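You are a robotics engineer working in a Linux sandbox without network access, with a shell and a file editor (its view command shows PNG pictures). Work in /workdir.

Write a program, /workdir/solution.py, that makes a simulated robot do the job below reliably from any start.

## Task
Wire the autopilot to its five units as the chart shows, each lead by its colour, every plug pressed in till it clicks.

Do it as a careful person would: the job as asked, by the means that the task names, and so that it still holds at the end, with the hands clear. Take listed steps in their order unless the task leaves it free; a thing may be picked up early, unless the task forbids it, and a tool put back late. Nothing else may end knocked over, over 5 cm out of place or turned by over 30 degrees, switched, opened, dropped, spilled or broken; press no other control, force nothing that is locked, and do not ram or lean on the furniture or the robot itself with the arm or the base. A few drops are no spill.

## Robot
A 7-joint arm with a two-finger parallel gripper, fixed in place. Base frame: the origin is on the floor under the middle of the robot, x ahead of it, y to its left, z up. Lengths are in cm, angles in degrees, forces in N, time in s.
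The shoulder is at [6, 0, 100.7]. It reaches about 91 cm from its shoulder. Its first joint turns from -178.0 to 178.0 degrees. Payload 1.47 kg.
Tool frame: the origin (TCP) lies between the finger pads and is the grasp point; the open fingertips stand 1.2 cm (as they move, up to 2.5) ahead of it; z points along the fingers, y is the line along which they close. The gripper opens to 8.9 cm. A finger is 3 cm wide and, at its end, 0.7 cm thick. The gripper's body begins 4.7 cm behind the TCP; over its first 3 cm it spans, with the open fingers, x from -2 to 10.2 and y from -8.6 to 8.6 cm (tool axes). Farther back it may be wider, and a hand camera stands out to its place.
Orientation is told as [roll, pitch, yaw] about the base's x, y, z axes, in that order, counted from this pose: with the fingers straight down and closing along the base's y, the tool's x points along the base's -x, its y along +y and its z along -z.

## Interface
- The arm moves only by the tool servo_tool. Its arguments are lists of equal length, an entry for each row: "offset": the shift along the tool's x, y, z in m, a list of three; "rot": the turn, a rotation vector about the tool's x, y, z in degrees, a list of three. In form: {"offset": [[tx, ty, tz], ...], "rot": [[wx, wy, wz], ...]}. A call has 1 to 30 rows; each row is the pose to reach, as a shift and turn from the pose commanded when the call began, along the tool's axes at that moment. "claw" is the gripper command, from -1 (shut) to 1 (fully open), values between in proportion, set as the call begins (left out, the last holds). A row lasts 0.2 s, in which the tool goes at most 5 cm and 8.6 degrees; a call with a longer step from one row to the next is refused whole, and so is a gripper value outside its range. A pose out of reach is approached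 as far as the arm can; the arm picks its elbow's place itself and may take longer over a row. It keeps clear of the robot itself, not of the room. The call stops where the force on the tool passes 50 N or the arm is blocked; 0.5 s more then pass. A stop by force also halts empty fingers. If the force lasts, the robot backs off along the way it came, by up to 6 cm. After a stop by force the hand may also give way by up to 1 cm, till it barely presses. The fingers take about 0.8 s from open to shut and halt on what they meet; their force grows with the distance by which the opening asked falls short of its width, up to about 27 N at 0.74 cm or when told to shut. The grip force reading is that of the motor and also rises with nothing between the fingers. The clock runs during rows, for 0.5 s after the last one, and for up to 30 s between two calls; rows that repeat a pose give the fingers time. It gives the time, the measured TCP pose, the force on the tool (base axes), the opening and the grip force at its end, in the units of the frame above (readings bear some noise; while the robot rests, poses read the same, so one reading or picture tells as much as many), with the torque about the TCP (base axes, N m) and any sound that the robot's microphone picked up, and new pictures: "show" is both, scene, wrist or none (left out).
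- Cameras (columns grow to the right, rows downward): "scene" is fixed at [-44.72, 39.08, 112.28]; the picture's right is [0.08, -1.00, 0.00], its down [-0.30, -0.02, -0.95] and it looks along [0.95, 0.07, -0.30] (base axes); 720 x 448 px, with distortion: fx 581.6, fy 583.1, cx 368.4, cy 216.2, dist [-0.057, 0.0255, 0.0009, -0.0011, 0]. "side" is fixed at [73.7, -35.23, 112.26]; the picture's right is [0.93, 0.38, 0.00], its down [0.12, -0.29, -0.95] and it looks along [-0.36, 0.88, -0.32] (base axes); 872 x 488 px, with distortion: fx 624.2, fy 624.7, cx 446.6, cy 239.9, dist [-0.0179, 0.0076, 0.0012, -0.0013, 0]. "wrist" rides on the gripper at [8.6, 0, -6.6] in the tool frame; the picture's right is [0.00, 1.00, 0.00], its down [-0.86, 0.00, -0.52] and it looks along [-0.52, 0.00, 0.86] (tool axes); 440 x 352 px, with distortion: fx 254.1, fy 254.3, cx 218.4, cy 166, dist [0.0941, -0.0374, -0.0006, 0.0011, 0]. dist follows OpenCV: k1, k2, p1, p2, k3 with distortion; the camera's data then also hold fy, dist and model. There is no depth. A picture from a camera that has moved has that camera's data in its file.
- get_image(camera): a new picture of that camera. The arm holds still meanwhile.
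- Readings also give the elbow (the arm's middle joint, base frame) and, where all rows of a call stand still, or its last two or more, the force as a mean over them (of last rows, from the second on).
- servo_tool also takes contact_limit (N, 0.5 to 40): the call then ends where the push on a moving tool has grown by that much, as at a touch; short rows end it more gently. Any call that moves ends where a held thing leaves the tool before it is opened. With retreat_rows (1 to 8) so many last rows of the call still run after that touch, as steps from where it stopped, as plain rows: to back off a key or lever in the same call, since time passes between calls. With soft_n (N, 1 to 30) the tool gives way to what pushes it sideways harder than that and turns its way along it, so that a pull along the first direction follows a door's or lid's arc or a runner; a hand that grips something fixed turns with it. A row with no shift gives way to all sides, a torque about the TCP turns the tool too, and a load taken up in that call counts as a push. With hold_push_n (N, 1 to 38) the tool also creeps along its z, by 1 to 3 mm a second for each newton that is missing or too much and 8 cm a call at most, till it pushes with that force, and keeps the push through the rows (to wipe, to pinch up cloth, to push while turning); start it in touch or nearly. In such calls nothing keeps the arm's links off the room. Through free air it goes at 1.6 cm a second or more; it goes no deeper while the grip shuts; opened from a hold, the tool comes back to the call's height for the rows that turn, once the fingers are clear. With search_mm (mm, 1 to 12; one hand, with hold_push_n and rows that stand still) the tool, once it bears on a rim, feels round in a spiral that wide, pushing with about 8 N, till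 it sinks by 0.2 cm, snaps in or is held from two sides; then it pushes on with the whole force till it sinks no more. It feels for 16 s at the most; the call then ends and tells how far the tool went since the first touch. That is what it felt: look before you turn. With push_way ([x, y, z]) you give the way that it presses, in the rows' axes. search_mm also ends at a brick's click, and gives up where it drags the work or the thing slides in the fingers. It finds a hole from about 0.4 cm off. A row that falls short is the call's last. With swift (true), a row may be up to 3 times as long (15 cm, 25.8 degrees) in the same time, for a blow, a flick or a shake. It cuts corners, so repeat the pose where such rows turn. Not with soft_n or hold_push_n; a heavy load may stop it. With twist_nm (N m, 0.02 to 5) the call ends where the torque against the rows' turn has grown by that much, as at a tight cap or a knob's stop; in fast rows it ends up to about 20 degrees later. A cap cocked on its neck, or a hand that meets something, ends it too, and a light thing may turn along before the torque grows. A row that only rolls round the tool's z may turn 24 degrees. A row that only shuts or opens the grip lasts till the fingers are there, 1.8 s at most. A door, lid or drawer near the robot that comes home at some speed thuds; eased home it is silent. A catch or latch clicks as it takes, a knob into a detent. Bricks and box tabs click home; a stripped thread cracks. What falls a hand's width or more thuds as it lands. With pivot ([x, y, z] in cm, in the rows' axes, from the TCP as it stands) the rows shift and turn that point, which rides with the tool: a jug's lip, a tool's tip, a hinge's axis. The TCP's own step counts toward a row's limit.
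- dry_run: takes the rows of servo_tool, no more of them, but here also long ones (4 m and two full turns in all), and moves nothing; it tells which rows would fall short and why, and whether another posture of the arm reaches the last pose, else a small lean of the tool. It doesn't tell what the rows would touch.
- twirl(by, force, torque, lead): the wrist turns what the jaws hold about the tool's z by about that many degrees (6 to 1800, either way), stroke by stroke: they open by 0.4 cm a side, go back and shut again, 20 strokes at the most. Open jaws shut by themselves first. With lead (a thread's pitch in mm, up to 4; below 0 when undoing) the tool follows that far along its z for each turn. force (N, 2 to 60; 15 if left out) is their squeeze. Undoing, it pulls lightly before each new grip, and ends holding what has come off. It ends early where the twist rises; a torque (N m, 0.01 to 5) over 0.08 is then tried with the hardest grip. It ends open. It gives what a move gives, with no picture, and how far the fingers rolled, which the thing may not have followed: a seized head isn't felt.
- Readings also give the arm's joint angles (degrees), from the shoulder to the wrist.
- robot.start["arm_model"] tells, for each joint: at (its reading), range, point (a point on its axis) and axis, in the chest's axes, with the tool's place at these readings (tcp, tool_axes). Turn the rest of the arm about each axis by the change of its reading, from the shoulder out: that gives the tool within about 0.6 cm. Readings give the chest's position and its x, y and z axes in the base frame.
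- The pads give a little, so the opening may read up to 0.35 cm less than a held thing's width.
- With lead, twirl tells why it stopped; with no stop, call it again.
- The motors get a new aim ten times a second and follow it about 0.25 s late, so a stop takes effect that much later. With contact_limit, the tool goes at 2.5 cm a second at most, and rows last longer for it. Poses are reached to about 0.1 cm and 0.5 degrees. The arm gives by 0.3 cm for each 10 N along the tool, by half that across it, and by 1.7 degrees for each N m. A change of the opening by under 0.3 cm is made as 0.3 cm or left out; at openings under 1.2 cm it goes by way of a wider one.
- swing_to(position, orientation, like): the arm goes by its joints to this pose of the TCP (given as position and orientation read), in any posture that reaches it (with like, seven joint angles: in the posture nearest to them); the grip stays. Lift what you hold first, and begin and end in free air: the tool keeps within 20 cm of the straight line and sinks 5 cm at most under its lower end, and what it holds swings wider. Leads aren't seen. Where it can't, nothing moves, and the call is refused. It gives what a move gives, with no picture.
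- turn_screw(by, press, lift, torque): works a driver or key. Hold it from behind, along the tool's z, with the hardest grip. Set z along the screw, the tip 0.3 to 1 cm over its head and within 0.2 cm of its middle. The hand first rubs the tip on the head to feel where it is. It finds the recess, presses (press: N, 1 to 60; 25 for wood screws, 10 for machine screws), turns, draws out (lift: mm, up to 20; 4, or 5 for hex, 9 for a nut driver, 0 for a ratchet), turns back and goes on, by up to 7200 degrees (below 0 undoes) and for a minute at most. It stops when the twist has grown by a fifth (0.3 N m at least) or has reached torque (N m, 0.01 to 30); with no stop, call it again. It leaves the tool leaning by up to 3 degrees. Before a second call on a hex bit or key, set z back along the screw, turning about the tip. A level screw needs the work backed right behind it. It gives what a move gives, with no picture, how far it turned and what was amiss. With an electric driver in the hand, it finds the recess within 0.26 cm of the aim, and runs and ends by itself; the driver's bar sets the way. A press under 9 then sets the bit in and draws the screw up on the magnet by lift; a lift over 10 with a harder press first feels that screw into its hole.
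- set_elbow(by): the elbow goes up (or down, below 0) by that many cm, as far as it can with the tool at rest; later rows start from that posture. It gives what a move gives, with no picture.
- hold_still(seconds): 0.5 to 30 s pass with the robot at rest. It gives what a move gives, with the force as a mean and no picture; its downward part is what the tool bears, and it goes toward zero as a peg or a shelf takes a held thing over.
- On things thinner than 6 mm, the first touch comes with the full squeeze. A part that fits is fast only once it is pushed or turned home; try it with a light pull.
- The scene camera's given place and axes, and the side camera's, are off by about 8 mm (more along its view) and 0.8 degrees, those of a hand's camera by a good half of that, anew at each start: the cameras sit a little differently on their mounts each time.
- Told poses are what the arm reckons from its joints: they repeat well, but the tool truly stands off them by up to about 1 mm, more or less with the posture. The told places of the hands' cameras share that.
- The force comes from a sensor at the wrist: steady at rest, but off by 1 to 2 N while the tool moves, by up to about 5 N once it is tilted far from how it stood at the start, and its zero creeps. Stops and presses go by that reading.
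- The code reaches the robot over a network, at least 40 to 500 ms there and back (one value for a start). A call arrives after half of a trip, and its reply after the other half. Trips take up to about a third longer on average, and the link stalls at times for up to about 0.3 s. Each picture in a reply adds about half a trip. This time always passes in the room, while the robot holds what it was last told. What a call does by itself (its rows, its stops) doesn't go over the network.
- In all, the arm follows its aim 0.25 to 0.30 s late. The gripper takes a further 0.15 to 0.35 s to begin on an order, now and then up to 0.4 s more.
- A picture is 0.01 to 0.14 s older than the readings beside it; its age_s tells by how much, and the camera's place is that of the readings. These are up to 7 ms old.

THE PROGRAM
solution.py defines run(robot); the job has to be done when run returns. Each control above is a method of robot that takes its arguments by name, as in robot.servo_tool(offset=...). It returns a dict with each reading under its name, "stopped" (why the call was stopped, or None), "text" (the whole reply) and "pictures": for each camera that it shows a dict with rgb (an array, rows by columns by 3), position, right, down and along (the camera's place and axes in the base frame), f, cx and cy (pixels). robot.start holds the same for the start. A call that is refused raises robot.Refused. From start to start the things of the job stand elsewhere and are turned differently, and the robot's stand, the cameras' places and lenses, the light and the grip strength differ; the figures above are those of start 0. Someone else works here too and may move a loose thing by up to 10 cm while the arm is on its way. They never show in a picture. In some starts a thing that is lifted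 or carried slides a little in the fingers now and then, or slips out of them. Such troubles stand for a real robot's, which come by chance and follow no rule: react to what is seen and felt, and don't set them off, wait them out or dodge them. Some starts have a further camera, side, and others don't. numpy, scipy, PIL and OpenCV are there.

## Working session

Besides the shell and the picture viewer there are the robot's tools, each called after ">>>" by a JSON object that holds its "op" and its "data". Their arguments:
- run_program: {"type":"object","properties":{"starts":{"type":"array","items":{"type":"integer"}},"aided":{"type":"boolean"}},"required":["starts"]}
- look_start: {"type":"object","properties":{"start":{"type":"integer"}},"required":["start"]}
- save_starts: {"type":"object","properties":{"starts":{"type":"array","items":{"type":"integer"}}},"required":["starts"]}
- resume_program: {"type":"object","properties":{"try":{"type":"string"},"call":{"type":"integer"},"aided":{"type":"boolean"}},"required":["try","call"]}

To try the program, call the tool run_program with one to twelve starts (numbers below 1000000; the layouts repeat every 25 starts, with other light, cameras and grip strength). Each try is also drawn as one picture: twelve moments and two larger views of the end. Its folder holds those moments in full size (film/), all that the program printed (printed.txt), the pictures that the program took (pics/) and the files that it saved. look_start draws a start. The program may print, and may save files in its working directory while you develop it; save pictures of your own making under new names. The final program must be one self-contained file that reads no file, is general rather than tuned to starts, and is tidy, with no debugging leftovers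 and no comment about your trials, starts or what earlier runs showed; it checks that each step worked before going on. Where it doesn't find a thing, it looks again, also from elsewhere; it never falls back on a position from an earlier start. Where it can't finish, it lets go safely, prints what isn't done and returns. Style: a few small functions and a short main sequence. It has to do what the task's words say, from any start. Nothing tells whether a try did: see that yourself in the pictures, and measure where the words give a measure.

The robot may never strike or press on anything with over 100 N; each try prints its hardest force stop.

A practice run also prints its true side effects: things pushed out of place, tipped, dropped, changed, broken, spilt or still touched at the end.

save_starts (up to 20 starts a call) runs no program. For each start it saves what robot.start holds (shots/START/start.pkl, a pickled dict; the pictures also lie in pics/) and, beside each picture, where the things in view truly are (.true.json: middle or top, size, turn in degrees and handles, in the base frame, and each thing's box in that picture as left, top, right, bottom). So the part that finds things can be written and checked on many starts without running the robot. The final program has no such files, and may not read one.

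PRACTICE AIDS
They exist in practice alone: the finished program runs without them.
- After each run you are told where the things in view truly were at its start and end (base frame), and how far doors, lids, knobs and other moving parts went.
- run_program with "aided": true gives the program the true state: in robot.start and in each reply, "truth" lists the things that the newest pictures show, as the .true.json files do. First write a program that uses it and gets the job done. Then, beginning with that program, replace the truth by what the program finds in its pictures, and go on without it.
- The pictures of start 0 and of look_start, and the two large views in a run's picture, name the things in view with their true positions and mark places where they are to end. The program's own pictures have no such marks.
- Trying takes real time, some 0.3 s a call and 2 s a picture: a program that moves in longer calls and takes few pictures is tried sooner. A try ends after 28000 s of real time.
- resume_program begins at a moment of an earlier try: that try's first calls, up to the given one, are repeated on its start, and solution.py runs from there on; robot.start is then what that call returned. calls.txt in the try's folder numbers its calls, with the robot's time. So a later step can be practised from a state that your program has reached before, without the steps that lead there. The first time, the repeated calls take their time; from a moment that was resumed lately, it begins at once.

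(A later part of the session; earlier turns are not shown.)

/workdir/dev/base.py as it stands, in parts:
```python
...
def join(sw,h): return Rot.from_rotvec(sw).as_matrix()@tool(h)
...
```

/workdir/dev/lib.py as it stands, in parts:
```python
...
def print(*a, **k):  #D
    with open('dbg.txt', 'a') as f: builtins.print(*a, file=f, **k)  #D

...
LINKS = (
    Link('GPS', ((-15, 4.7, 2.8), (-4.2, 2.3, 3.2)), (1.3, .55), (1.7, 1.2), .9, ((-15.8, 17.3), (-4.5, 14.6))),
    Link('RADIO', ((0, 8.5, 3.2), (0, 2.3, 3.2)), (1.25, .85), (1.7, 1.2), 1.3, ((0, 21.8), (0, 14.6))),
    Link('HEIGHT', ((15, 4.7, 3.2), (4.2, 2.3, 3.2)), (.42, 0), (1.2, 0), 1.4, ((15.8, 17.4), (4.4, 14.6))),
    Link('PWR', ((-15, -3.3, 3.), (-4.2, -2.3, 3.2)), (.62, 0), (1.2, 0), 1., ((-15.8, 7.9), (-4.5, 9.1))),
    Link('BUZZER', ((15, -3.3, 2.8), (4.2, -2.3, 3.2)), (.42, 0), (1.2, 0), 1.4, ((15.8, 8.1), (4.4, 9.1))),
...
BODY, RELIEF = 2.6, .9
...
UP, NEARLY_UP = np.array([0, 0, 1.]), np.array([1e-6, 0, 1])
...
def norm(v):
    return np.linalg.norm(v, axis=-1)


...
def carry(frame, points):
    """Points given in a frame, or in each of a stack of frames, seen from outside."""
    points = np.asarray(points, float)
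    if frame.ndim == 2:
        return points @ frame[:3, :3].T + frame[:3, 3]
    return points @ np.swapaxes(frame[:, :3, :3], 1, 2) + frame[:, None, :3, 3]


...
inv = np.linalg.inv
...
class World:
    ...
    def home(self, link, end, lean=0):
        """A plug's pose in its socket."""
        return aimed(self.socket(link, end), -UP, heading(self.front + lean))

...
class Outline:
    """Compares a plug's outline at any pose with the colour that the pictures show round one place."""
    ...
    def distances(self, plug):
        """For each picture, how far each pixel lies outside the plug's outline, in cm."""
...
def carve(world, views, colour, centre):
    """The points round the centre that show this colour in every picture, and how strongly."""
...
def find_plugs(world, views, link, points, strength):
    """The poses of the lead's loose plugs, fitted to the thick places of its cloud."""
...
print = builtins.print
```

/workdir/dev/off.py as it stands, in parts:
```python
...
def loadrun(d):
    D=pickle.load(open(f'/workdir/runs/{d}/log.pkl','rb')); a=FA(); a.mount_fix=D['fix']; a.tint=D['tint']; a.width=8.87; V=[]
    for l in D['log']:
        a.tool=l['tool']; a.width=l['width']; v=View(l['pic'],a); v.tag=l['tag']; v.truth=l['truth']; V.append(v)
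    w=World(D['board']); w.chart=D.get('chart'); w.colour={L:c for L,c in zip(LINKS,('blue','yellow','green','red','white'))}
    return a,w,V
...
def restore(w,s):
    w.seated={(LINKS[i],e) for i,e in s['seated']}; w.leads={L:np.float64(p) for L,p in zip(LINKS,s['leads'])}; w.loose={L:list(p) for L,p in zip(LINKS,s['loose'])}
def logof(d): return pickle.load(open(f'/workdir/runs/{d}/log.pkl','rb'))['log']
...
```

```bash
cd /workdir && cat src/g_plan.py; sed -n 60,130p src/c_world.py
```

```text
# ---------------------------------------------------------------- choosing grips and ways

# plug: its pose as it lies; held: its pose in the tool's frame once gripped, y along the closing line;
# across: its size between the pads; bend: the side, along that y, to which its cord curves.
Grip = namedtuple('Grip', 'cost plug tool held opening across bend')
# The slopes at which a plug is gripped for plugging, by the camera's side: that of its cord, or of its pin.
SLOPES = {-1: (14, 19, 23, 28, 35, 43), 1: (55, 50, 60, 45)}


def fouling(cords, tool, width):
    """About how many cm of cord lie where the fingers go, and how many in the bulk of the hand."""
    local = carry(inv(tool), cords)
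    local = local[norm(local - (0, 0, -5)) < 14]
    balls = hand_balls(width)
    balls = balls[balls[:, 3] > 0]
    fingers = (abs(local - (0, 0, .3)) < (1.6, width / 2 + .9, 2.3)).all(1)
    return np.array([fingers.sum(), (norm(local[:, None] - balls[:, :3]) < balls[:, 3]).any(1).sum()]) / 45


def plug_in_hand(slope, camera_side, depth):
    """A plug's pose in the tool's frame. slope: the fingers' angle off its normal, toward its pin;
    depth: how far the pads' lowest corner reaches past its axis. The pads end just behind its face."""
    cos, sin = np.cos(np.radians(slope)), np.sin(np.radians(slope))
    tool = aimed((0, 0, 0), (-cos, 0, sin), camera_side * np.array([sin, 0, cos]))
    corners = carry(tool, [(-1.5, 0, TIP), (1.5, 0, TIP)])
    tool[:3, 3] = -depth - corners[:, 0].min(), 0, -FACE_CLEAR - corners[:, 2].max()
    return inv(tool)


def contact(slope, depth):
    """How much of the plug's length the pads bear on."""
    corner, tan = FACE_CLEAR + 3 * np.cos(np.radians(slope)), np.tan(np.radians(abs(slope) + .1))
    return min(corner + depth * tan, 2.3) - max(corner - depth / tan, FACE_CLEAR)


def grip_frames(link, plug):
    """The ways to set the closing line across a plug: the plug's frame turned so, and its size between the pads."""
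    wide, thick = link.body
    if thick:
        frames = [(plug @ turn(z=roll), thick if roll % 180 else wide) for roll in range(0, 360, 90)]
    else:
        frames = [(aimed(plug[:3, 3], plug[:3, 2], NEARLY_UP) @ turn(z=roll), wide) for roll in range(0, 360, 20)]
    return frames if plug[2, 2] < STANDING else [max(frames, key=lambda f: f[0][2, 0])]


def squared(tool, plug):
    """A plug's pose in the tool's frame once the jaws have centred and squared it."""
    local = inv(tool) @ plug
    x, _, z, middle = (local @ pose(-UP * BODY / 2))[:3].T * (1, 0, 1)
    return aimed(middle + unit(z) * BODY / 2, z, x)


def grips(world, link, plug, loosely=False):
    """The grips on a plug that the hand has room for. loosely: also those that are only fit to move it."""
    own = carry(inv(plug), world.leads[link])
    cords = np.vstack([world.cords(link), world.leads[link][(norm(own[:, :2]) > 1.4) | (abs(own[:, 2] + 3) > 4.5)]])
    shapes = [(slope, side, 0, 0) for side in SLOPES for slope in SLOPES[side]]
    if loosely:
        shapes = list(product((-40, -20, 0, 20, 40), (1, -1), (0, -18, 18, -33, 33), (0, -16, 16)))
    depths = np.arange(1.3, -.2 if loosely else .42, -.04)
    for (slope, camera_side, skew, roll), (frame, across) in product(shapes, grip_frames(link, plug)):
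        level = frame if plug[2, 2] < STANDING else aimed(plug[:3, 3], plug[:3, 2], UP)
        slanted = level @ pose(-UP * BODY / 2) @ turn(x=skew) @ turn(z=roll) @ pose(UP * BODY / 2)
        tools = slanted @ [pose((-depth, 0, 0)) for depth in depths] @ inv(plug_in_hand(slope, camera_side, 0))
        bend, found = np.clip(carry(inv(level), np.vstack([plug[:3, 3], world.leads[link]]))[:, 1].mean(), -1, 1), []
        for spare in (1.4, .7):
            opening = np.hypot(*link.body) + spare + abs(skew) / 25
            fits = np.flatnonzero(world.hand_room(tools, opening) > .04)
            if not len(fits) or world.hand_room(tools[fits[0]] @ pose((0, 0, -APPROACH)), opening)[0] < 0:
                continue
            tool, depth = tools[fits[0]], depths[fits[0]]
            cost = (fouling(cords, tool, opening) @ (6, .5) + 1.4 - spare + (abs(skew) + abs(roll)) / 10
                    + 6 * excess(1.3 - contact(slope, max(depth, .3))) + excess(5 * (.55 - depth))
                    + sum(8 * excess(1 - norm(carry(old, -8 * UP) - carry(tool, -8 * UP)) / 5) for old in world.failed))
            found.append(Grip(cost, frame, tool, squared(tool, level), opening, across, bend))
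        if found:
            grip = min(found, key=lambda grip: grip.cost)
            if (cost := grip.cost + world.ease(grip.tool)) < 50:
                yield grip._replace(cost=cost)


def seatings(world, link, end, held, across):
    """The tool's poses with the held plug home in its socket, each with its cost, the best first."""
    leans = range(-120, 121, 15) if not link.body[1] else (0, 180) if across == link.body[0] else (90, 270)
    cords, found = world.cords(link), []
    for lean in leans:
        tool = world.home(link, end, lean) @ inv(held)
        way = np.array([tool, tool @ pose((0, 0, -APPROACH)), raised(tool, 6)])
        if world.hand_room(way, across + RELEASE).min() > 0:
            cost = world.ease(tool) + fouling(cords, tool, across + RELEASE) @ (2, .6) + excess(abs(lean) / 90)
            found.append((cost, tool))
    return sorted((seat for seat in found if seat[0] < 30), key=lambda seat: seat[0])


def usual_holds(world, link, end):
    """For each side of the camera, the first hold with which the hand has room at this socket."""
    holds = [[plug_in_hand(slope, side, .5) for slope in SLOPES[side]] for side in SLOPES]
    return [next((held for held in some if seatings(world, link, end, held, link.body[0])), some[0]) for some in holds]


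def resting_places(world, link, end, plugs, costs):
    """Of some poses on the table, those where a plug can be gripped well for this socket, each with its cost,
    the best first. Those over a case are laid on its top."""
    around = carry(np.array(plugs), grid([0], (-3, 0, 3), (2, -1, -3.5)))
    ground = world.ground(around)
    around[..., 2] += ground
    local = carry(inv(world.board), around)
    cords = world.cords(link)
    cords = cKDTree(np.vstack([cords[world.height(cords) < 8], SHOULDER]))
    among_cases = (abs(local[..., 0]).min(1) < 17) * np.where(ground.max(1) > 1, 5, 12)
    costs = (np.array(costs) + excess(2.6 - cords.query(around)[0].min(1)) + among_cases
             + excess(3.5 - world.gap(around + 3 * UP).min(1)) + 40 * np.ptp(ground, axis=1)
             + 9 * excess(-6 - local[..., 1].min(1)) + excess(abs(local[..., 0]).max(1) - 35))
    holds, found = usual_holds(world, link, end), []
    for index in np.argsort(costs)[:100]:
        plug = raised(plugs[index], ground[index].max())
        tools = plug @ inv(holds)
        ease = [world.ease(tool) for tool in tools] + 30 * excess(-world.hand_room(tools, 3.5))
        found.append((costs[index] + min(ease.min() + 2, ease.mean()), plug))
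    return sorted((place for place in found if place[0] < 40), key=lambda place: place[0])


def places_round(world, link, end):
    """Where the loose plug may lie, pointing away, while the other is in this socket."""
    socket = world.socket(link, end)
    socket[2] = world.board[2, 3] + .6
    ways = [(heading(world.front + angle), far) for angle in range(0, 360, 10) for far in (9, 13, 16, 19)]
    return resting_places(world, link, 1 - end, [aimed(socket + far * way, way, UP) for way, far in ways],
                          [((far - 15.5) / 4) ** 2 for _, far in ways])


def places_near(world, link, plug, distance):
    """Where a plug that is hard to reach may be laid instead: about this far off, and not by the lead's other plug."""
    yaw = np.degrees(np.arctan2(plug[1, 2], plug[0, 2]))
    middle = np.array([*plug[:2, 3], world.board[2, 3] + .6])
    moves = grid(*[np.arange(-21, 22, 3)] * 2, (-80, -55, -30, 0, 30, 55, 80))
    plugs = [aimed(middle + (x, y, 0), heading(yaw + twist), UP) for x, y, twist in moves]
    faces, backs = np.moveaxis(carry(np.array(plugs), [0 * UP, -17 * UP]), 1, 0)
    costs = np.hypot(.15 * (norm(moves[:, :2]) - distance), .03 * moves[:, 2]) + excess(distance - norm(moves[:, :2]))
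    costs += .3 * excess(norm((backs - SHOULDER)[:, :2]) - 56)
    for other in world.loose_places(link):
        costs += 2 * excess(5.5 - norm(faces - other)) * (norm(other - plug[:3, 3]) > 1.1)
    return resting_places(world, link, 0, plugs, costs)


def bringing(grip, tool, place):
    """The pose, turned as this one, that has the held plug at a place."""
    return pose(place - (tool @ grip.held)[:3, 3]) @ tool


def ways_by_landing(world, link, grip, seat, places):
    """The stops for a lead's first plug, each with its cost: the lead is hung over a place, the other plug is
    set down there, and the lead is drawn on to the socket. It lands best on the side to which its cord curves."""
    plug = seat @ grip.held
    side = grip.bend * plug[:3, 1]
    for (cost, place), tool in product(places, (seat, aimed((0, 0, 0), -UP, np.cross(UP, seat[:3, 1])))):
        if fouling(carry(place, grid((0, 1.4), (-2, 0, 2), (0, -2, -4))), seat, grip.across + RELEASE).any():
            continue
        steep = -(tool @ grip.held)[2, 2]
        landing = place[:3, 3] + DRAG * (place[:3, 3] - plug[:3, 3]) * (1, 1, 0)
        hanging = 1.8 * side - 3.3 * (1 + np.sqrt(abs(1 - steep ** 2))) * plug[:3, 0] - (29.4 - 8.6 * steep) * UP
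        touch = bringing(grip, tool, landing - hanging)
        lifted = between(raised(grip.tool, 10), raised(touch, 3))
        lifted = lifted[len(lifted) // 2]
        lifted[2, 3] = touch[2, 3] + 2
        stops = [raised(grip.tool, 10), lifted, raised(touch, 3), raised(touch, -1.5), raised(seat, 6)]
        cost += snagging(world, link, np.linspace(landing, plug[:3, 3] + 8 * UP, 20))
        yield cost + 10 * excess(.3 - side @ place[:3, 2]), stops, place[:3, 3]


def snagging(world, link, points):
    """How much of the other leads is near these points, which the lead's cord will sweep."""
    cords = world.cords(link)
    return (cKDTree(points).query(cords[world.height(cords) > 2.5])[0] < 1.2).sum() / 45


def ways_on_tether(world, link, end, grip, seat):
    """The stops for a lead's second plug, round the seated one in front, behind or above, each with its cost."""
    anchor, plug = world.socket(link, 1 - end) + (BODY + RELIEF) * UP, seat @ grip.held
    middle = ((grip.tool @ grip.held)[:3, 3] + plug[:3, 3]) / 2
    if norm(middle - plug[:3, 3]) < .6:
        yield 0, [], None
    droop = 3 * (grip.held[0, 2] > 0)  # with the camera on the pin's side, the slack hangs toward the socket
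    for aside, height, cost in ((8, 13, droop), (-6, 14, droop + 2), (0, 17, droop + 3)):
        via = middle + aside * heading(world.front) + (height - world.height(middle)) * UP
        stops = [raised(grip.tool, height / 2), bringing(grip, seat, via), raised(seat, height - 6)]
        tails = carry(np.array(through([grip.tool] + stops)) @ grip.held, [-UP * (BODY + RELIEF)])[:, 0]
        yield cost + snagging(world, link, np.linspace(tails, anchor, 16).reshape(-1, 3)), stops, None


def winding(world, link, grip, tools):
    """How much a way strains a lead that is seated at one end: by going far, or by turning the hand into its cord."""
    if not world.seats(link):
        return 0
    plugs = np.array([grip.tool] + tools) @ grip.held
    away = carry(plugs, [-UP * (BODY + RELIEF)])[:, 0] - carry(world.seats(link)[0], -UP * (BODY + RELIEF))
    ahead = plugs[:, :3, 0] + plugs[:, :3, 2]
    angle = np.degrees(np.unwrap(np.angle((ahead @ (1, 1j, 0)) / (away @ (1, 1j, 0)))))
    if angle[0] * np.sign(grip.bend) > 130:
        angle -= 360 * np.sign(grip.bend)
    length = norm(away) + abs(angle) / 50
    WIND[:] = abs(angle).max().round(), angle[[0, -1]].round(), length.max().round()  #D
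    return (excess((abs(angle).max() - max(abs(angle[0]), 110)) / 13)
            + 3 * excess(length.max() - max(length[0] + 1, TETHER)))
WIND = []  #D


def best_run(world, link, plan, start):
    """The postures that take the hand through a plan, and their cost; None if there is no clear way."""
    grip, runs = plan.grip, []
    for long_way in (False, True):
        cost = winding(world, link, grip, through([grip.tool] + plan.stops, long_way)) + long_way
        tools = through((approach(grip) if start is None else []) + [grip.tool] + plan.stops, long_way)
        if cost < 40 and world.hand_room(np.array(tools), grip.across).min() > -.15:
            run = postures_along(world, tools, start)
            if run:
                runs.append((run[0], cost + run[1] / 3))
        if runs and runs[0][1] < 4:
            break
    return min(runs, key=lambda run: run[1], default=None)


def approach(grip):
    """The stops from high over a plug down to its grip."""
    ready = grip.tool @ pose((0, 0, -APPROACH))
    inward = unit(SHOULDER - ready[:3, 3]) * (1, 1, 0) * np.clip(norm(SHOULDER - ready[:3, 3]) - 68, 0, 6)
    return [pose(11 * UP + inward) @ ready @ pose((0, 0, -3)), ready]


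# stops: the way on from the grip; rest: where a loose plug will then lie; run: the postures on the way.
Plan = namedtuple('Plan', 'cost grip stops rest run')


def best_plan(world, link, options, start):
    """The best of the most promising plans for which the arm has a way.
    start: the arm's posture if it holds the plug already."""
    plans = []
    for plan in sorted((option for option in options if option.cost < 100), key=lambda option: option.cost)[:60]:
        if len(plans) >= 5 and (len(plans) == 12 or min(other.cost for other in plans) < plan.cost + 8):
            break
        if run := best_run(world, link, plan, start):
            plans.append(plan._replace(cost=plan.cost + run[1], run=run[0]))
    return min(plans, key=lambda plan: plan.cost, default=None)


def best_grips(world, link, plugs, loosely=False):
    return sorted((grip for plug in plugs for grip in grips(world, link, plug, loosely)), key=lambda grip: grip.cost)


def cord_pieces(world, link):
    """Frames like a plug's on the plainest pieces of the cord that lie a little way off the loose plugs."""
    lead, pieces = world.leads[link], []
    for point in lead[abs(cKDTree(world.loose_places(link)).query(lead)[0] - 8) < 2.5]:
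        near = lead[norm(lead - point) < 2]
        if len(near) > 20 and all(norm(point - carry(piece, -1.8 * UP)) > 2 for _, piece in pieces):
            spread, axes = np.linalg.eigh(np.cov(near.T))
            pieces.append((spread[1] / spread[2], aimed(near.mean(0) + 1.8 * axes[:, 2], axes[:, 2], NEARLY_UP)))
    return [piece for _, piece in sorted(pieces, key=lambda piece: piece[0])[:3]]


def plan_plugging(world, link, candidates, start=None):
    """The best way to bring a plug over the lead's next socket with one of these grips."""
    end, options = world.open_end(link), []
    places = [] if world.seats(link) else places_round(world, link, end)[:8:2]
    for grip in candidates:
        for seat_cost, seat in seatings(world, link, end, grip.held, grip.across)[:3]:
            ways = ways_on_tether(world, link, end, grip, seat) if world.seats(link) else \
                ways_by_landing(world, link, grip, seat, places)
            options += [Plan(grip.cost + seat_cost + cost, grip, stops + [raised(seat, HOVER + link.pin)], rest, None)
                        for cost, stops, rest in ways]
    return best_plan(world, link, options, start)


def way_to_rest(world, grip, place):
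    """The stops that lay the held plug down at a place."""
    tools = np.array([raised(place @ inv(grip.held), lift) for lift in np.arange(.05, 3, .1)])
    ends = grip.tool, tools[np.argmax(world.hand_room(tools, grip.opening) > .08)]
    height = world.ground(np.linspace(ends[0][:3, 3], ends[1][:3, 3], 20)).max() + 6
    return [raised(tool, max(height - world.height(tool[:3, 3]), 2)) for tool in ends] + [ends[1]]


def plan_moving(world, link, candidates, start=None, distance=0):
    """The best way to lay a plug where it is easier to grip, with one of these grips."""
    options, places = [], {}
    for grip in candidates:
        key = grip.plug.tobytes()
        if key not in places:
            places[key] = places_round(world, link, 1 - world.open_end(link)) if world.seats(link) else \
                places_near(world, link, grip.plug, distance)
        for cost, place in places[key][:15]:
            stops = way_to_rest(world, grip, place)
            cost += grip.cost + world.ease(stops[-1]) + 50 * (world.hand_room(np.array(stops), grip.opening).min() < 0)
            options.append(Plan(cost, grip, stops, place[:3, 3], None))
    return best_plan(world, link, options, start)
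            out = abs(carry(inv(frame), points)) - half
            gaps.append(norm(np.maximum(out, 0)) + np.minimum(out.max(-1), 0))
        return np.min(gaps, 0)

    def room(self, points):
        return np.minimum(self.gap(points), self.height(points))

    def hand_room(self, tools, width):
        """The least room round the hand at each pose, short of the margin that its bulk needs."""
        balls = hand_balls(width)
        points = carry(np.reshape(tools, (-1, 4, 4)), balls[:, :3])
        return (self.room(points) - balls[:, 3] - .5 * (balls[:, 3] > 0)).min(1)

    def arm_room(self, postures):
        """The least room round the forearm in each posture."""
        _, elbow, wrist = forward(postures)
        points = np.stack([elbow + f * (wrist - elbow) for f in (.3, .65, 1)], 1)
        return self.room(points).min(1) - 8

    def ease(self, tool):
        """The strain of the best posture for a pose."""
        options = inverse(tool)
        return (strain(options) + excess(1 - self.arm_room(options))).min() if len(options) else np.inf

    def cords(self, but=None):
        return np.vstack([points for link, points in self.leads.items() if link is not but])

    def loop_room(self, postures):
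        """How far the hand stays, in each posture, out of the space in which seated plugs' cords may arch."""
        balls = hand_balls(WIDE)[::3]
        points, rooms = carry(forward(postures)[0], balls[:, :3]), [np.full(len(postures), ARCH)]
        for link in LINKS:
            if tails := [carry(seat, -UP * (BODY + RELIEF)) for seat in self.seats(link)]:
                rooms.append((np.mean([norm(points - tail) for tail in tails], 0) - balls[:, 3]).min(1) - ARCH)
        return np.min(rooms, 0)

    def lofty(self, postures, floor):
        """Whether each posture is clear of everything, with the whole hand this high over the table."""
        tools, balls = forward(postures)[0], hand_balls(WIDE)[::3]
        points = carry(tools, balls[:, :3])
        low = (self.height(points) - balls[:, 3]).min(1)
        room = (cKDTree(np.vstack([self.cords(), -UP])).query(points)[0] - balls[:, 3]).min(1)
        return (low > floor) & (np.minimum(self.hand_room(tools, WIDE), room) > 2) & (self.arm_room(postures) > 1)


def postures_along(world, tools, start=None):
    """The easiest run of postures through the poses and its cost, or None."""
    last, cost, trail = None if start is None else start[None], np.zeros(1), []
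    for tool in tools:
        options = inverse(tool)
        if not len(options):
            return None
        load = strain(options) + excess(1 - world.arm_room(options))
        keep = load < load.min() + 25
        options, load = options[keep], load[keep]
        if last is None:
            links, cost = np.zeros(len(options), int), load
        else:
            steps = .006 * (((options[:, None] - last) * JOINT_WEIGHT) ** 2).sum(2) + cost
            links, cost = steps.argmin(1), steps.min(1) + .2 * load
        trail.append((options, links))
        last = options
    cost += load
    run, index = [], cost.argmin()
    for options, links in trail[::-1]:
        run.insert(0, options[index])
        index = links[index]
    run = np.array(run if start is None else [start] + run)
    if any(straying(step) > 2 for step in np.stack([run[:-1], run[1:]], 1)) or world.arm_room(run).min() < -1:
        return None
    return run[-len(tools):], cost.min()
```

```bash
cd /workdir/dev && cat > t62.py <<'E'
from off import *
import sys
d=sys.argv[1]; a,w,V=loadrun(d); last={}
for i in range(int(sys.argv[2]),int(sys.argv[3])):
    out=[]
    for t in V[i].truth or []:
        if 'plug' not in t['name']: continue
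        c=carry(inv(w.board),t['centre']); k=(t['name'][0],tuple(t['centre']),t['tilt'])
        if k not in last: last[k]=1; out.append(f"{t['name'][0]} {c.round(1)} t{t['tilt']}")
    print(i,V[i].tag,*out)
E
python3 t62.py 052_start314 74 94; grep -n -B3 -A3 "1277" ../runs/052_start314/calls.txt; grep -c pop ../runs/05[12]*/printed.txt ../runs/0[45]*/dbg.txt 2>/dev/null | grep -v ":0"
```

```text
74 locate r [-23.4   4.    0.8] t66 r [-15.   -3.3   3.7] t1 b [-4.2  2.3  4. ] t1 b [-15.    4.8   3.6] t0 y [-0.   8.6  3.8] t1 y [-0.   2.4  3.8] t0 g [4.2 2.3 3.7] t1 g [15.   4.7  3.7] t0 w [24.6 -7.3  0.5] t90 w [24.1 -2.8  0.5] t90
75 locate
76 locate
77 locate
78 ready
79 grip r [-23.4   3.9   0.8] t67
80 hover r [-4.3 -2.2  5.4] t2
81 failed r [-4.5 -2.1  4.5] t11
82 locate r [-31.2   5.8   0.5] t91 r [-24.3   4.8   0.5] t90
83 locate
84 locate
85 locate
86 ready
87 grip r [-24.3   4.9   0.5] t90
88 hover r [-19.9  -1.5   0.5] t90 r [-4.3 -2.2  5.8] t1
89 done r [-19.8  -1.4   0.5] t90 r [-4.2 -2.2  3.9] t0
90 done
91 done
92 done
93 ready
562-562 1270.0 s servo_tool
563-563 1272.0 s servo_tool
564-564 1274.2 s swing_to
565:565 1277.1 s swing_to
566-566 1278.8 s swing_to
567-567 1281.4 s servo_tool
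568-568 1284.3 s servo_tool
--
1274-1274 2803.6 s servo_tool
1275-1275 2806.1 s servo_tool
1276-1276 2808.7 s servo_tool
1277:1277 2810.3 s hold_still
1278-1278 2810.8 s get_image
1279-1279 2812.9 s swing_to
1280-1280 2818.0 s hold_still
../runs/041_start213/dbg.txt:1
../runs/041_start218/dbg.txt:1
../runs/041_start223/dbg.txt:6
../runs/045_start200/dbg.txt:1
../runs/045_start205/dbg.txt:2
../runs/046_start229/dbg.txt:10
../runs/046_start242/dbg.txt:1
../runs/046_start244/dbg.txt:2
../runs/046_start246/dbg.txt:4
../runs/046_start249/dbg.txt:1
../runs/048_start229/dbg.txt:1
../runs/048_start250/dbg.txt:1
../runs/048_start255/dbg.txt:1
../runs/048_start268/dbg.txt:1
../runs/048_start269/dbg.txt:1
../runs/049_start255/dbg.txt:1
../runs/050_start229/dbg.txt:1
../runs/052_start314/dbg.txt:15
../runs/052_start319/dbg.txt:2
```

```bash
cd /workdir && for f in $(grep -l "HEARD pop" runs/04[1-8]*/dbg.txt runs/052_start319/dbg.txt); do echo "$f: $(grep -E "HEARD pop|UNPLUG|UNSEATED|LIFTED|HOLE" $f | sed -E 's/LIFTED.*\[/LIFTED[/; s/HEARD //; s/^ +//' | tr '\n' ';' | cut -c1-330)"; done
```

```text
runs/041_start213/dbg.txt: UNPLUG;pop 434.7;UNSEATED r0 0/0.5/0.35;
runs/041_start218/dbg.txt: pop 1355.4;UNSEATED b0 4/0.5/0.17;
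runs/041_start223/dbg.txt: pop 911.5;UNSEATED b0 4/0.4/0.19;pop 1424.5;UNSEATED b1 4/0.5/0.21;pop, thud 1580.5;UNSEATED b0 4/0.7/0.19;pop 2416.8;UNSEATED r1 2/0.4/0.24;UNPLUG;pop 2803.9;pop 3527.8;UNSEATED b0 3/0.3/0.20;
runs/045_start200/dbg.txt: HOLE y1 1;HOLE y1 1;HOLE b0 1;HOLE b0 1;UNPLUG green 0;pop 1830.4;HOLE b0 1;
runs/045_start205/dbg.txt: UNPLUG yellow 0;pop 370.3;UNPLUG green 0;pop 2019.7;
runs/046_start229/dbg.txt: UNPLUG yellow 0;pop 623.2;UNPLUG yellow 0;pop 1176.3;UNPLUG yellow 0;pop 1714.6;UNPLUG blue 0;pop 2389.2;UNPLUG blue 0;UNPLUG green 0;pop 3417.8;UNPLUG green 0;UNPLUG white 0;pop 4709.4;UNPLUG white 0;HOLE y1 1;pop 5280.6;HOLE y1 1;HOLE b0 1;pop 5654.9;HOLE b0 1;HOLE b0 1;HOLE b1 1;HOLE b0 1;HOLE b0 1;pop 7105.0;HOLE b0 1;HOLE b
runs/046_start242/dbg.txt: LIFTED 10 b0 5/0.04/7.11 b1 7/0.06/5.90 g0 5/-0.02/4.46 g1 7/-0.00/6.72 r0 5/0.02/4.53 r1 6/-0.02/6.70 w0 5/-0.04/6.13 w1 7/-0.06/4.69 y0 8/0.04/5.52 y1 10/0.36/4.65;UNPLUG yellow 1;pop 1343.7;
runs/046_start244/dbg.txt: LIFTED 10 b0 5/0.08/6.52 b1 7/0.06/5.25 g0 5/0.02/4.12 g1 7/0.02/6.24 r0 5/0.04/3.85 r1 8/0.02/5.91 w0 5/0.04/5.75 w1 7/0.24/4.97 y0 8/0.08/4.29 y1 10/0.06/3.14;UNPLUG white 1;pop 1917.7;LIFTED 10 b0 5/0.08/6.36 b1 7/0.04/5.26 g0 5/-0.00/4.02 g1 7/-0.00/6.30 r0 5/0.04/3.93 r1 8/-0.00/5.96 w0 5/0.70/7.29 w1 8/0.02/4.44 y0 9/0.08/
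runs/046_start246/dbg.txt: pop, pop, thud, thud 1063.7;pop 1392.0;HOLE y0 1;HOLE w0 1;UNSEATED y0 4;UNSEATED w0 4;UNSEATED y1 3;UNPLUG white 1;pop 1840.6;LIFTED 10 b0 5/0.08/5.08 b1 6/0.08/5.15 g0 5/0.98/4.05 g1 7/0.08/5.99 r0 5/0.14/3.44 r1 7/0.06/5.13 w0 5/0.08/5.24;UNPLUG green 0;pop 2655.6;HOLE b0 1;
runs/046_start249/dbg.txt: HOLE y1 1;UNPLUG blue 0;pop 983.0;HOLE b0 1;
runs/048_start229/dbg.txt: pop 1157.0;HOLE r0 1;UNPLUG red 0;
runs/048_start250/dbg.txt: UNPLUG yellow 0;pop 663.8;HOLE y1 1;HOLE y1 1;HOLE y1 1;HOLE y1 1;HOLE y1 1;
runs/048_start255/dbg.txt: UNPLUG yellow 0;pop 266.7;HOLE b0 1;
runs/048_start268/dbg.txt: LIFTED 10 b0 5/0.08/0.23 b1 7/0.12/0.19 g0 5/0.02/0.16 g1 8/0.06/0.22 r0 5/0.20/0.15 r1 6/0.18/0.16 w0 5/-0.00/0.21 w1 8/0.02/0.15 y0 5/0.10/0.16 y1 10/-0.08/0.12;UNPLUG red 0;pop 1530.1;
runs/048_start269/dbg.txt: HOLE b1 1;pop 1568.0;UNSEATED w0 3;
runs/052_start319/dbg.txt: LIFTED['w1'];UNPLUG white 1;pop 1285.0;LIFTED['w1'];UNPLUG white 1;pop 1450.6;
```

```bash
cd /workdir/dev && cat > t63.py <<'E'
from off import *
import sys,os
from multiprocessing import Pool
def one(d):
    a,w,V=loadrun(d); LG=logof(d)
    i=max(i for i,l in enumerate(LG) if 'centre' in l); vs=V[i-LG[i]['n']+1:i+1]; out=[]
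    for L in LINKS:
        pts,st=carve(w,vs,w.colour[L],LG[i]['centre'])
        for end in (0,1):
            restore(w,LG[i]['before']); w.seated.discard((L,end))
            P=find_plugs(w,vs,L,pts,st); home=w.home(L,end)
            o=Outline(vs,w.colour[L],L,home[:3,3]+UP*BODY/2)
            fill=[c[x<-.08].mean() for x,(_,_,c,_) in zip(o.distances(home),o.windows)]
            out.append(f"{w.colour[L][0]}{end}:"+(f"{norm(P[0][:3,3]-home[:3,3]):.1f}" if P else '---')+f"/{np.max(fill):.2f}/{np.median(fill):.2f}")
    return d+' '+' '.join(out)
R=[os.path.basename(d) for d in sorted(glob.glob('/workdir/runs/052_*')+glob.glob('/workdir/runs/048_*')[:6])]
with Pool(4) as p: print('\n'.join(p.map(one,R)))
E
time python3 t63.py
```

```text
048_start229 b0:12.0/0.90/0.86 b1:3.1/0.85/0.67 y0:---/0.98/0.98 y1:---/0.93/0.78 g0:---/0.88/0.75 g1:---/0.48/0.26 r0:---/1.00/0.96 r1:---/0.91/0.85 w0:---/0.31/0.09 w1:---/0.42/0.14
048_start255 b0:2.6/0.98/0.95 b1:---/0.94/0.70 y0:---/0.98/0.97 y1:---/0.95/0.79 g0:---/0.93/0.87 g1:---/0.51/0.34 r0:---/0.99/0.98 r1:---/0.95/0.94 w0:---/0.83/0.06 w1:---/0.42/0.16
048_start267 b0:11.3/0.85/0.82 b1:0.6/0.83/0.72 y0:---/0.98/0.95 y1:---/0.87/0.83 g0:---/0.83/0.80 g1:---/0.49/0.34 r0:---/0.99/0.97 r1:---/0.91/0.88 w0:---/1.00/0.17 w1:---/0.51/0.15
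048_start268 b0:1.9/0.96/0.88 b1:0.4/0.87/0.78 y0:---/0.98/0.97 y1:---/0.84/0.82 g0:---/0.84/0.79 g1:---/0.44/0.23 r0:---/1.00/0.95 r1:---/0.91/0.88 w0:---/1.00/0.18 w1:---/0.43/0.14
048_start272 b0:2.4/0.94/0.91 b1:0.8/0.89/0.74 y0:---/0.96/0.96 y1:---/0.95/0.84 g0:---/0.92/0.83 g1:---/0.63/0.35 r0:---/1.00/0.98 r1:---/0.96/0.93 w0:---/0.54/0.00 w1:---/0.39/0.17
048_start273 b0:0.3/0.96/0.93 b1:0.8/0.91/0.77 y0:---/0.99/0.96 y1:---/0.83/0.70 g0:---/0.94/0.85 g1:---/0.47/0.36 r0:---/0.99/0.98 r1:---/0.95/0.92 w0:---/0.59/0.14 w1:---/0.39/0.14
052_start304 b0:2.6/0.94/0.89 b1:---/0.81/0.65 y0:---/1.00/0.96 y1:---/0.91/0.71 g0:---/0.85/0.75 g1:---/0.46/0.20 r0:---/1.00/0.99 r1:---/0.90/0.83 w0:---/0.69/0.04 w1:---/0.44/0.14
052_start306 b0:2.6/0.94/0.88 b1:---/0.75/0.49 y0:---/0.98/0.95 y1:---/0.86/0.72 g0:---/0.96/0.78 g1:---/0.52/0.37 r0:---/0.98/0.96 r1:---/0.92/0.90 w0:---/0.87/0.54 w1:---/0.29/0.13
052_start311 b0:2.4/0.93/0.91 b1:---/0.91/0.75 y0:---/0.99/0.93 y1:---/0.98/0.82 g0:---/0.93/0.86 g1:---/0.51/0.35 r0:---/0.97/0.95 r1:---/0.91/0.84 w0:---/0.58/0.45 w1:---/0.41/0.19
052_start313 b0:11.0/0.97/0.85 b1:2.8/0.91/0.80 y0:---/0.97/0.95 y1:---/0.84/0.81 g0:---/0.83/0.75 g1:---/0.43/0.36 r0:---/1.00/0.95 r1:---/0.95/0.91 w0:---/0.00/0.00 w1:---/0.45/0.15
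052_start314 b0:11.4/0.77/0.68 b1:0.6/0.87/0.67 y0:---/0.90/0.85 y1:---/0.77/0.62 g0:8.1/0.00/0.00 g1:18.0/0.00/0.00 r0:---/0.94/0.79 r1:---/0.73/0.69 w0:---/0.00/0.00 w1:---/0.33/0.17
052_start319 b0:---/0.95/0.92 b1:---/0.81/0.72 y0:---/0.98/0.96 y1:---/0.82/0.80 g0:---/0.87/0.83 g1:---/0.83/0.48 r0:---/0.99/0.96 r1:---/0.96/0.93 w0:---/0.90/0.37 w1:---/0.53/0.17
real	2m8.703s
user	4m11.121s
sys	0m3.050s
```

```bash
cd /workdir && for d in runs/051_*; do echo "$d: $(cat $d/printed.txt | sed -E 's/: the plug did not click/:NC/; s/: the arm was stopped: the held thing.*/:SLIP/; s/: the plug is not where.*/:NW/; s/: something is in.*/:BL/' | tr '\n' ' ' | cut -c1-300)"; done; for d in runs/052_* runs/048_*; do echo -n "$(basename $d):$(grep -c 'TROUBLE the plug did not' $d/dbg.txt) "; done
```

```text
runs/051_start301: RADIO:NC All five leads are wired. 
runs/051_start303: All five leads are wired. 
runs/051_start304: BUZZER:NC BUZZER:NW BUZZER:NC BUZZER:NW All five leads are wired. 
runs/051_start306: PWR:SLIP HEIGHT:NC HEIGHT:NC HEIGHT: the grip missed the plug HEIGHT:NC HEIGHT:NC HEIGHT:NW HEIGHT: the grip missed the plug HEIGHT:NW All five leads are wired. 
runs/051_start309: BUZZER:NC All five leads are wired. 
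runs/051_start310: RADIO:SLIP RADIO:NC All five leads are wired. 
runs/051_start311: RADIO:NC RADIO:NC All five leads are wired. 
runs/051_start313: RADIO:NC RADIO:NC HEIGHT:SLIP BUZZER:SLIP All five leads are wired. 
runs/051_start314: RADIO:NC PWR:NC BUZZER:SLIP BUZZER:NW PWR: the grip missed the plug PWR: the grip missed the plug PWR: the grip missed the plug Not wired: HEIGHT, PWR, GPS 
runs/051_start315: All five leads are wired. 
runs/051_start319: PWR:NC BUZZER:NC BUZZER:NC All five leads are wired. 
runs/051_start320: All five leads are wired. 
052_start304:0 052_start306:1 052_start311:0 052_start313:0 052_start314:4 052_start319:0 048_start229:2 048_start241:0 048_start246:0 048_start250:1 048_start252:0 048_start255:0 048_start258:0 048_start267:0 048_start268:1 048_start269:3 048_start272:0 048_start273:0 
```

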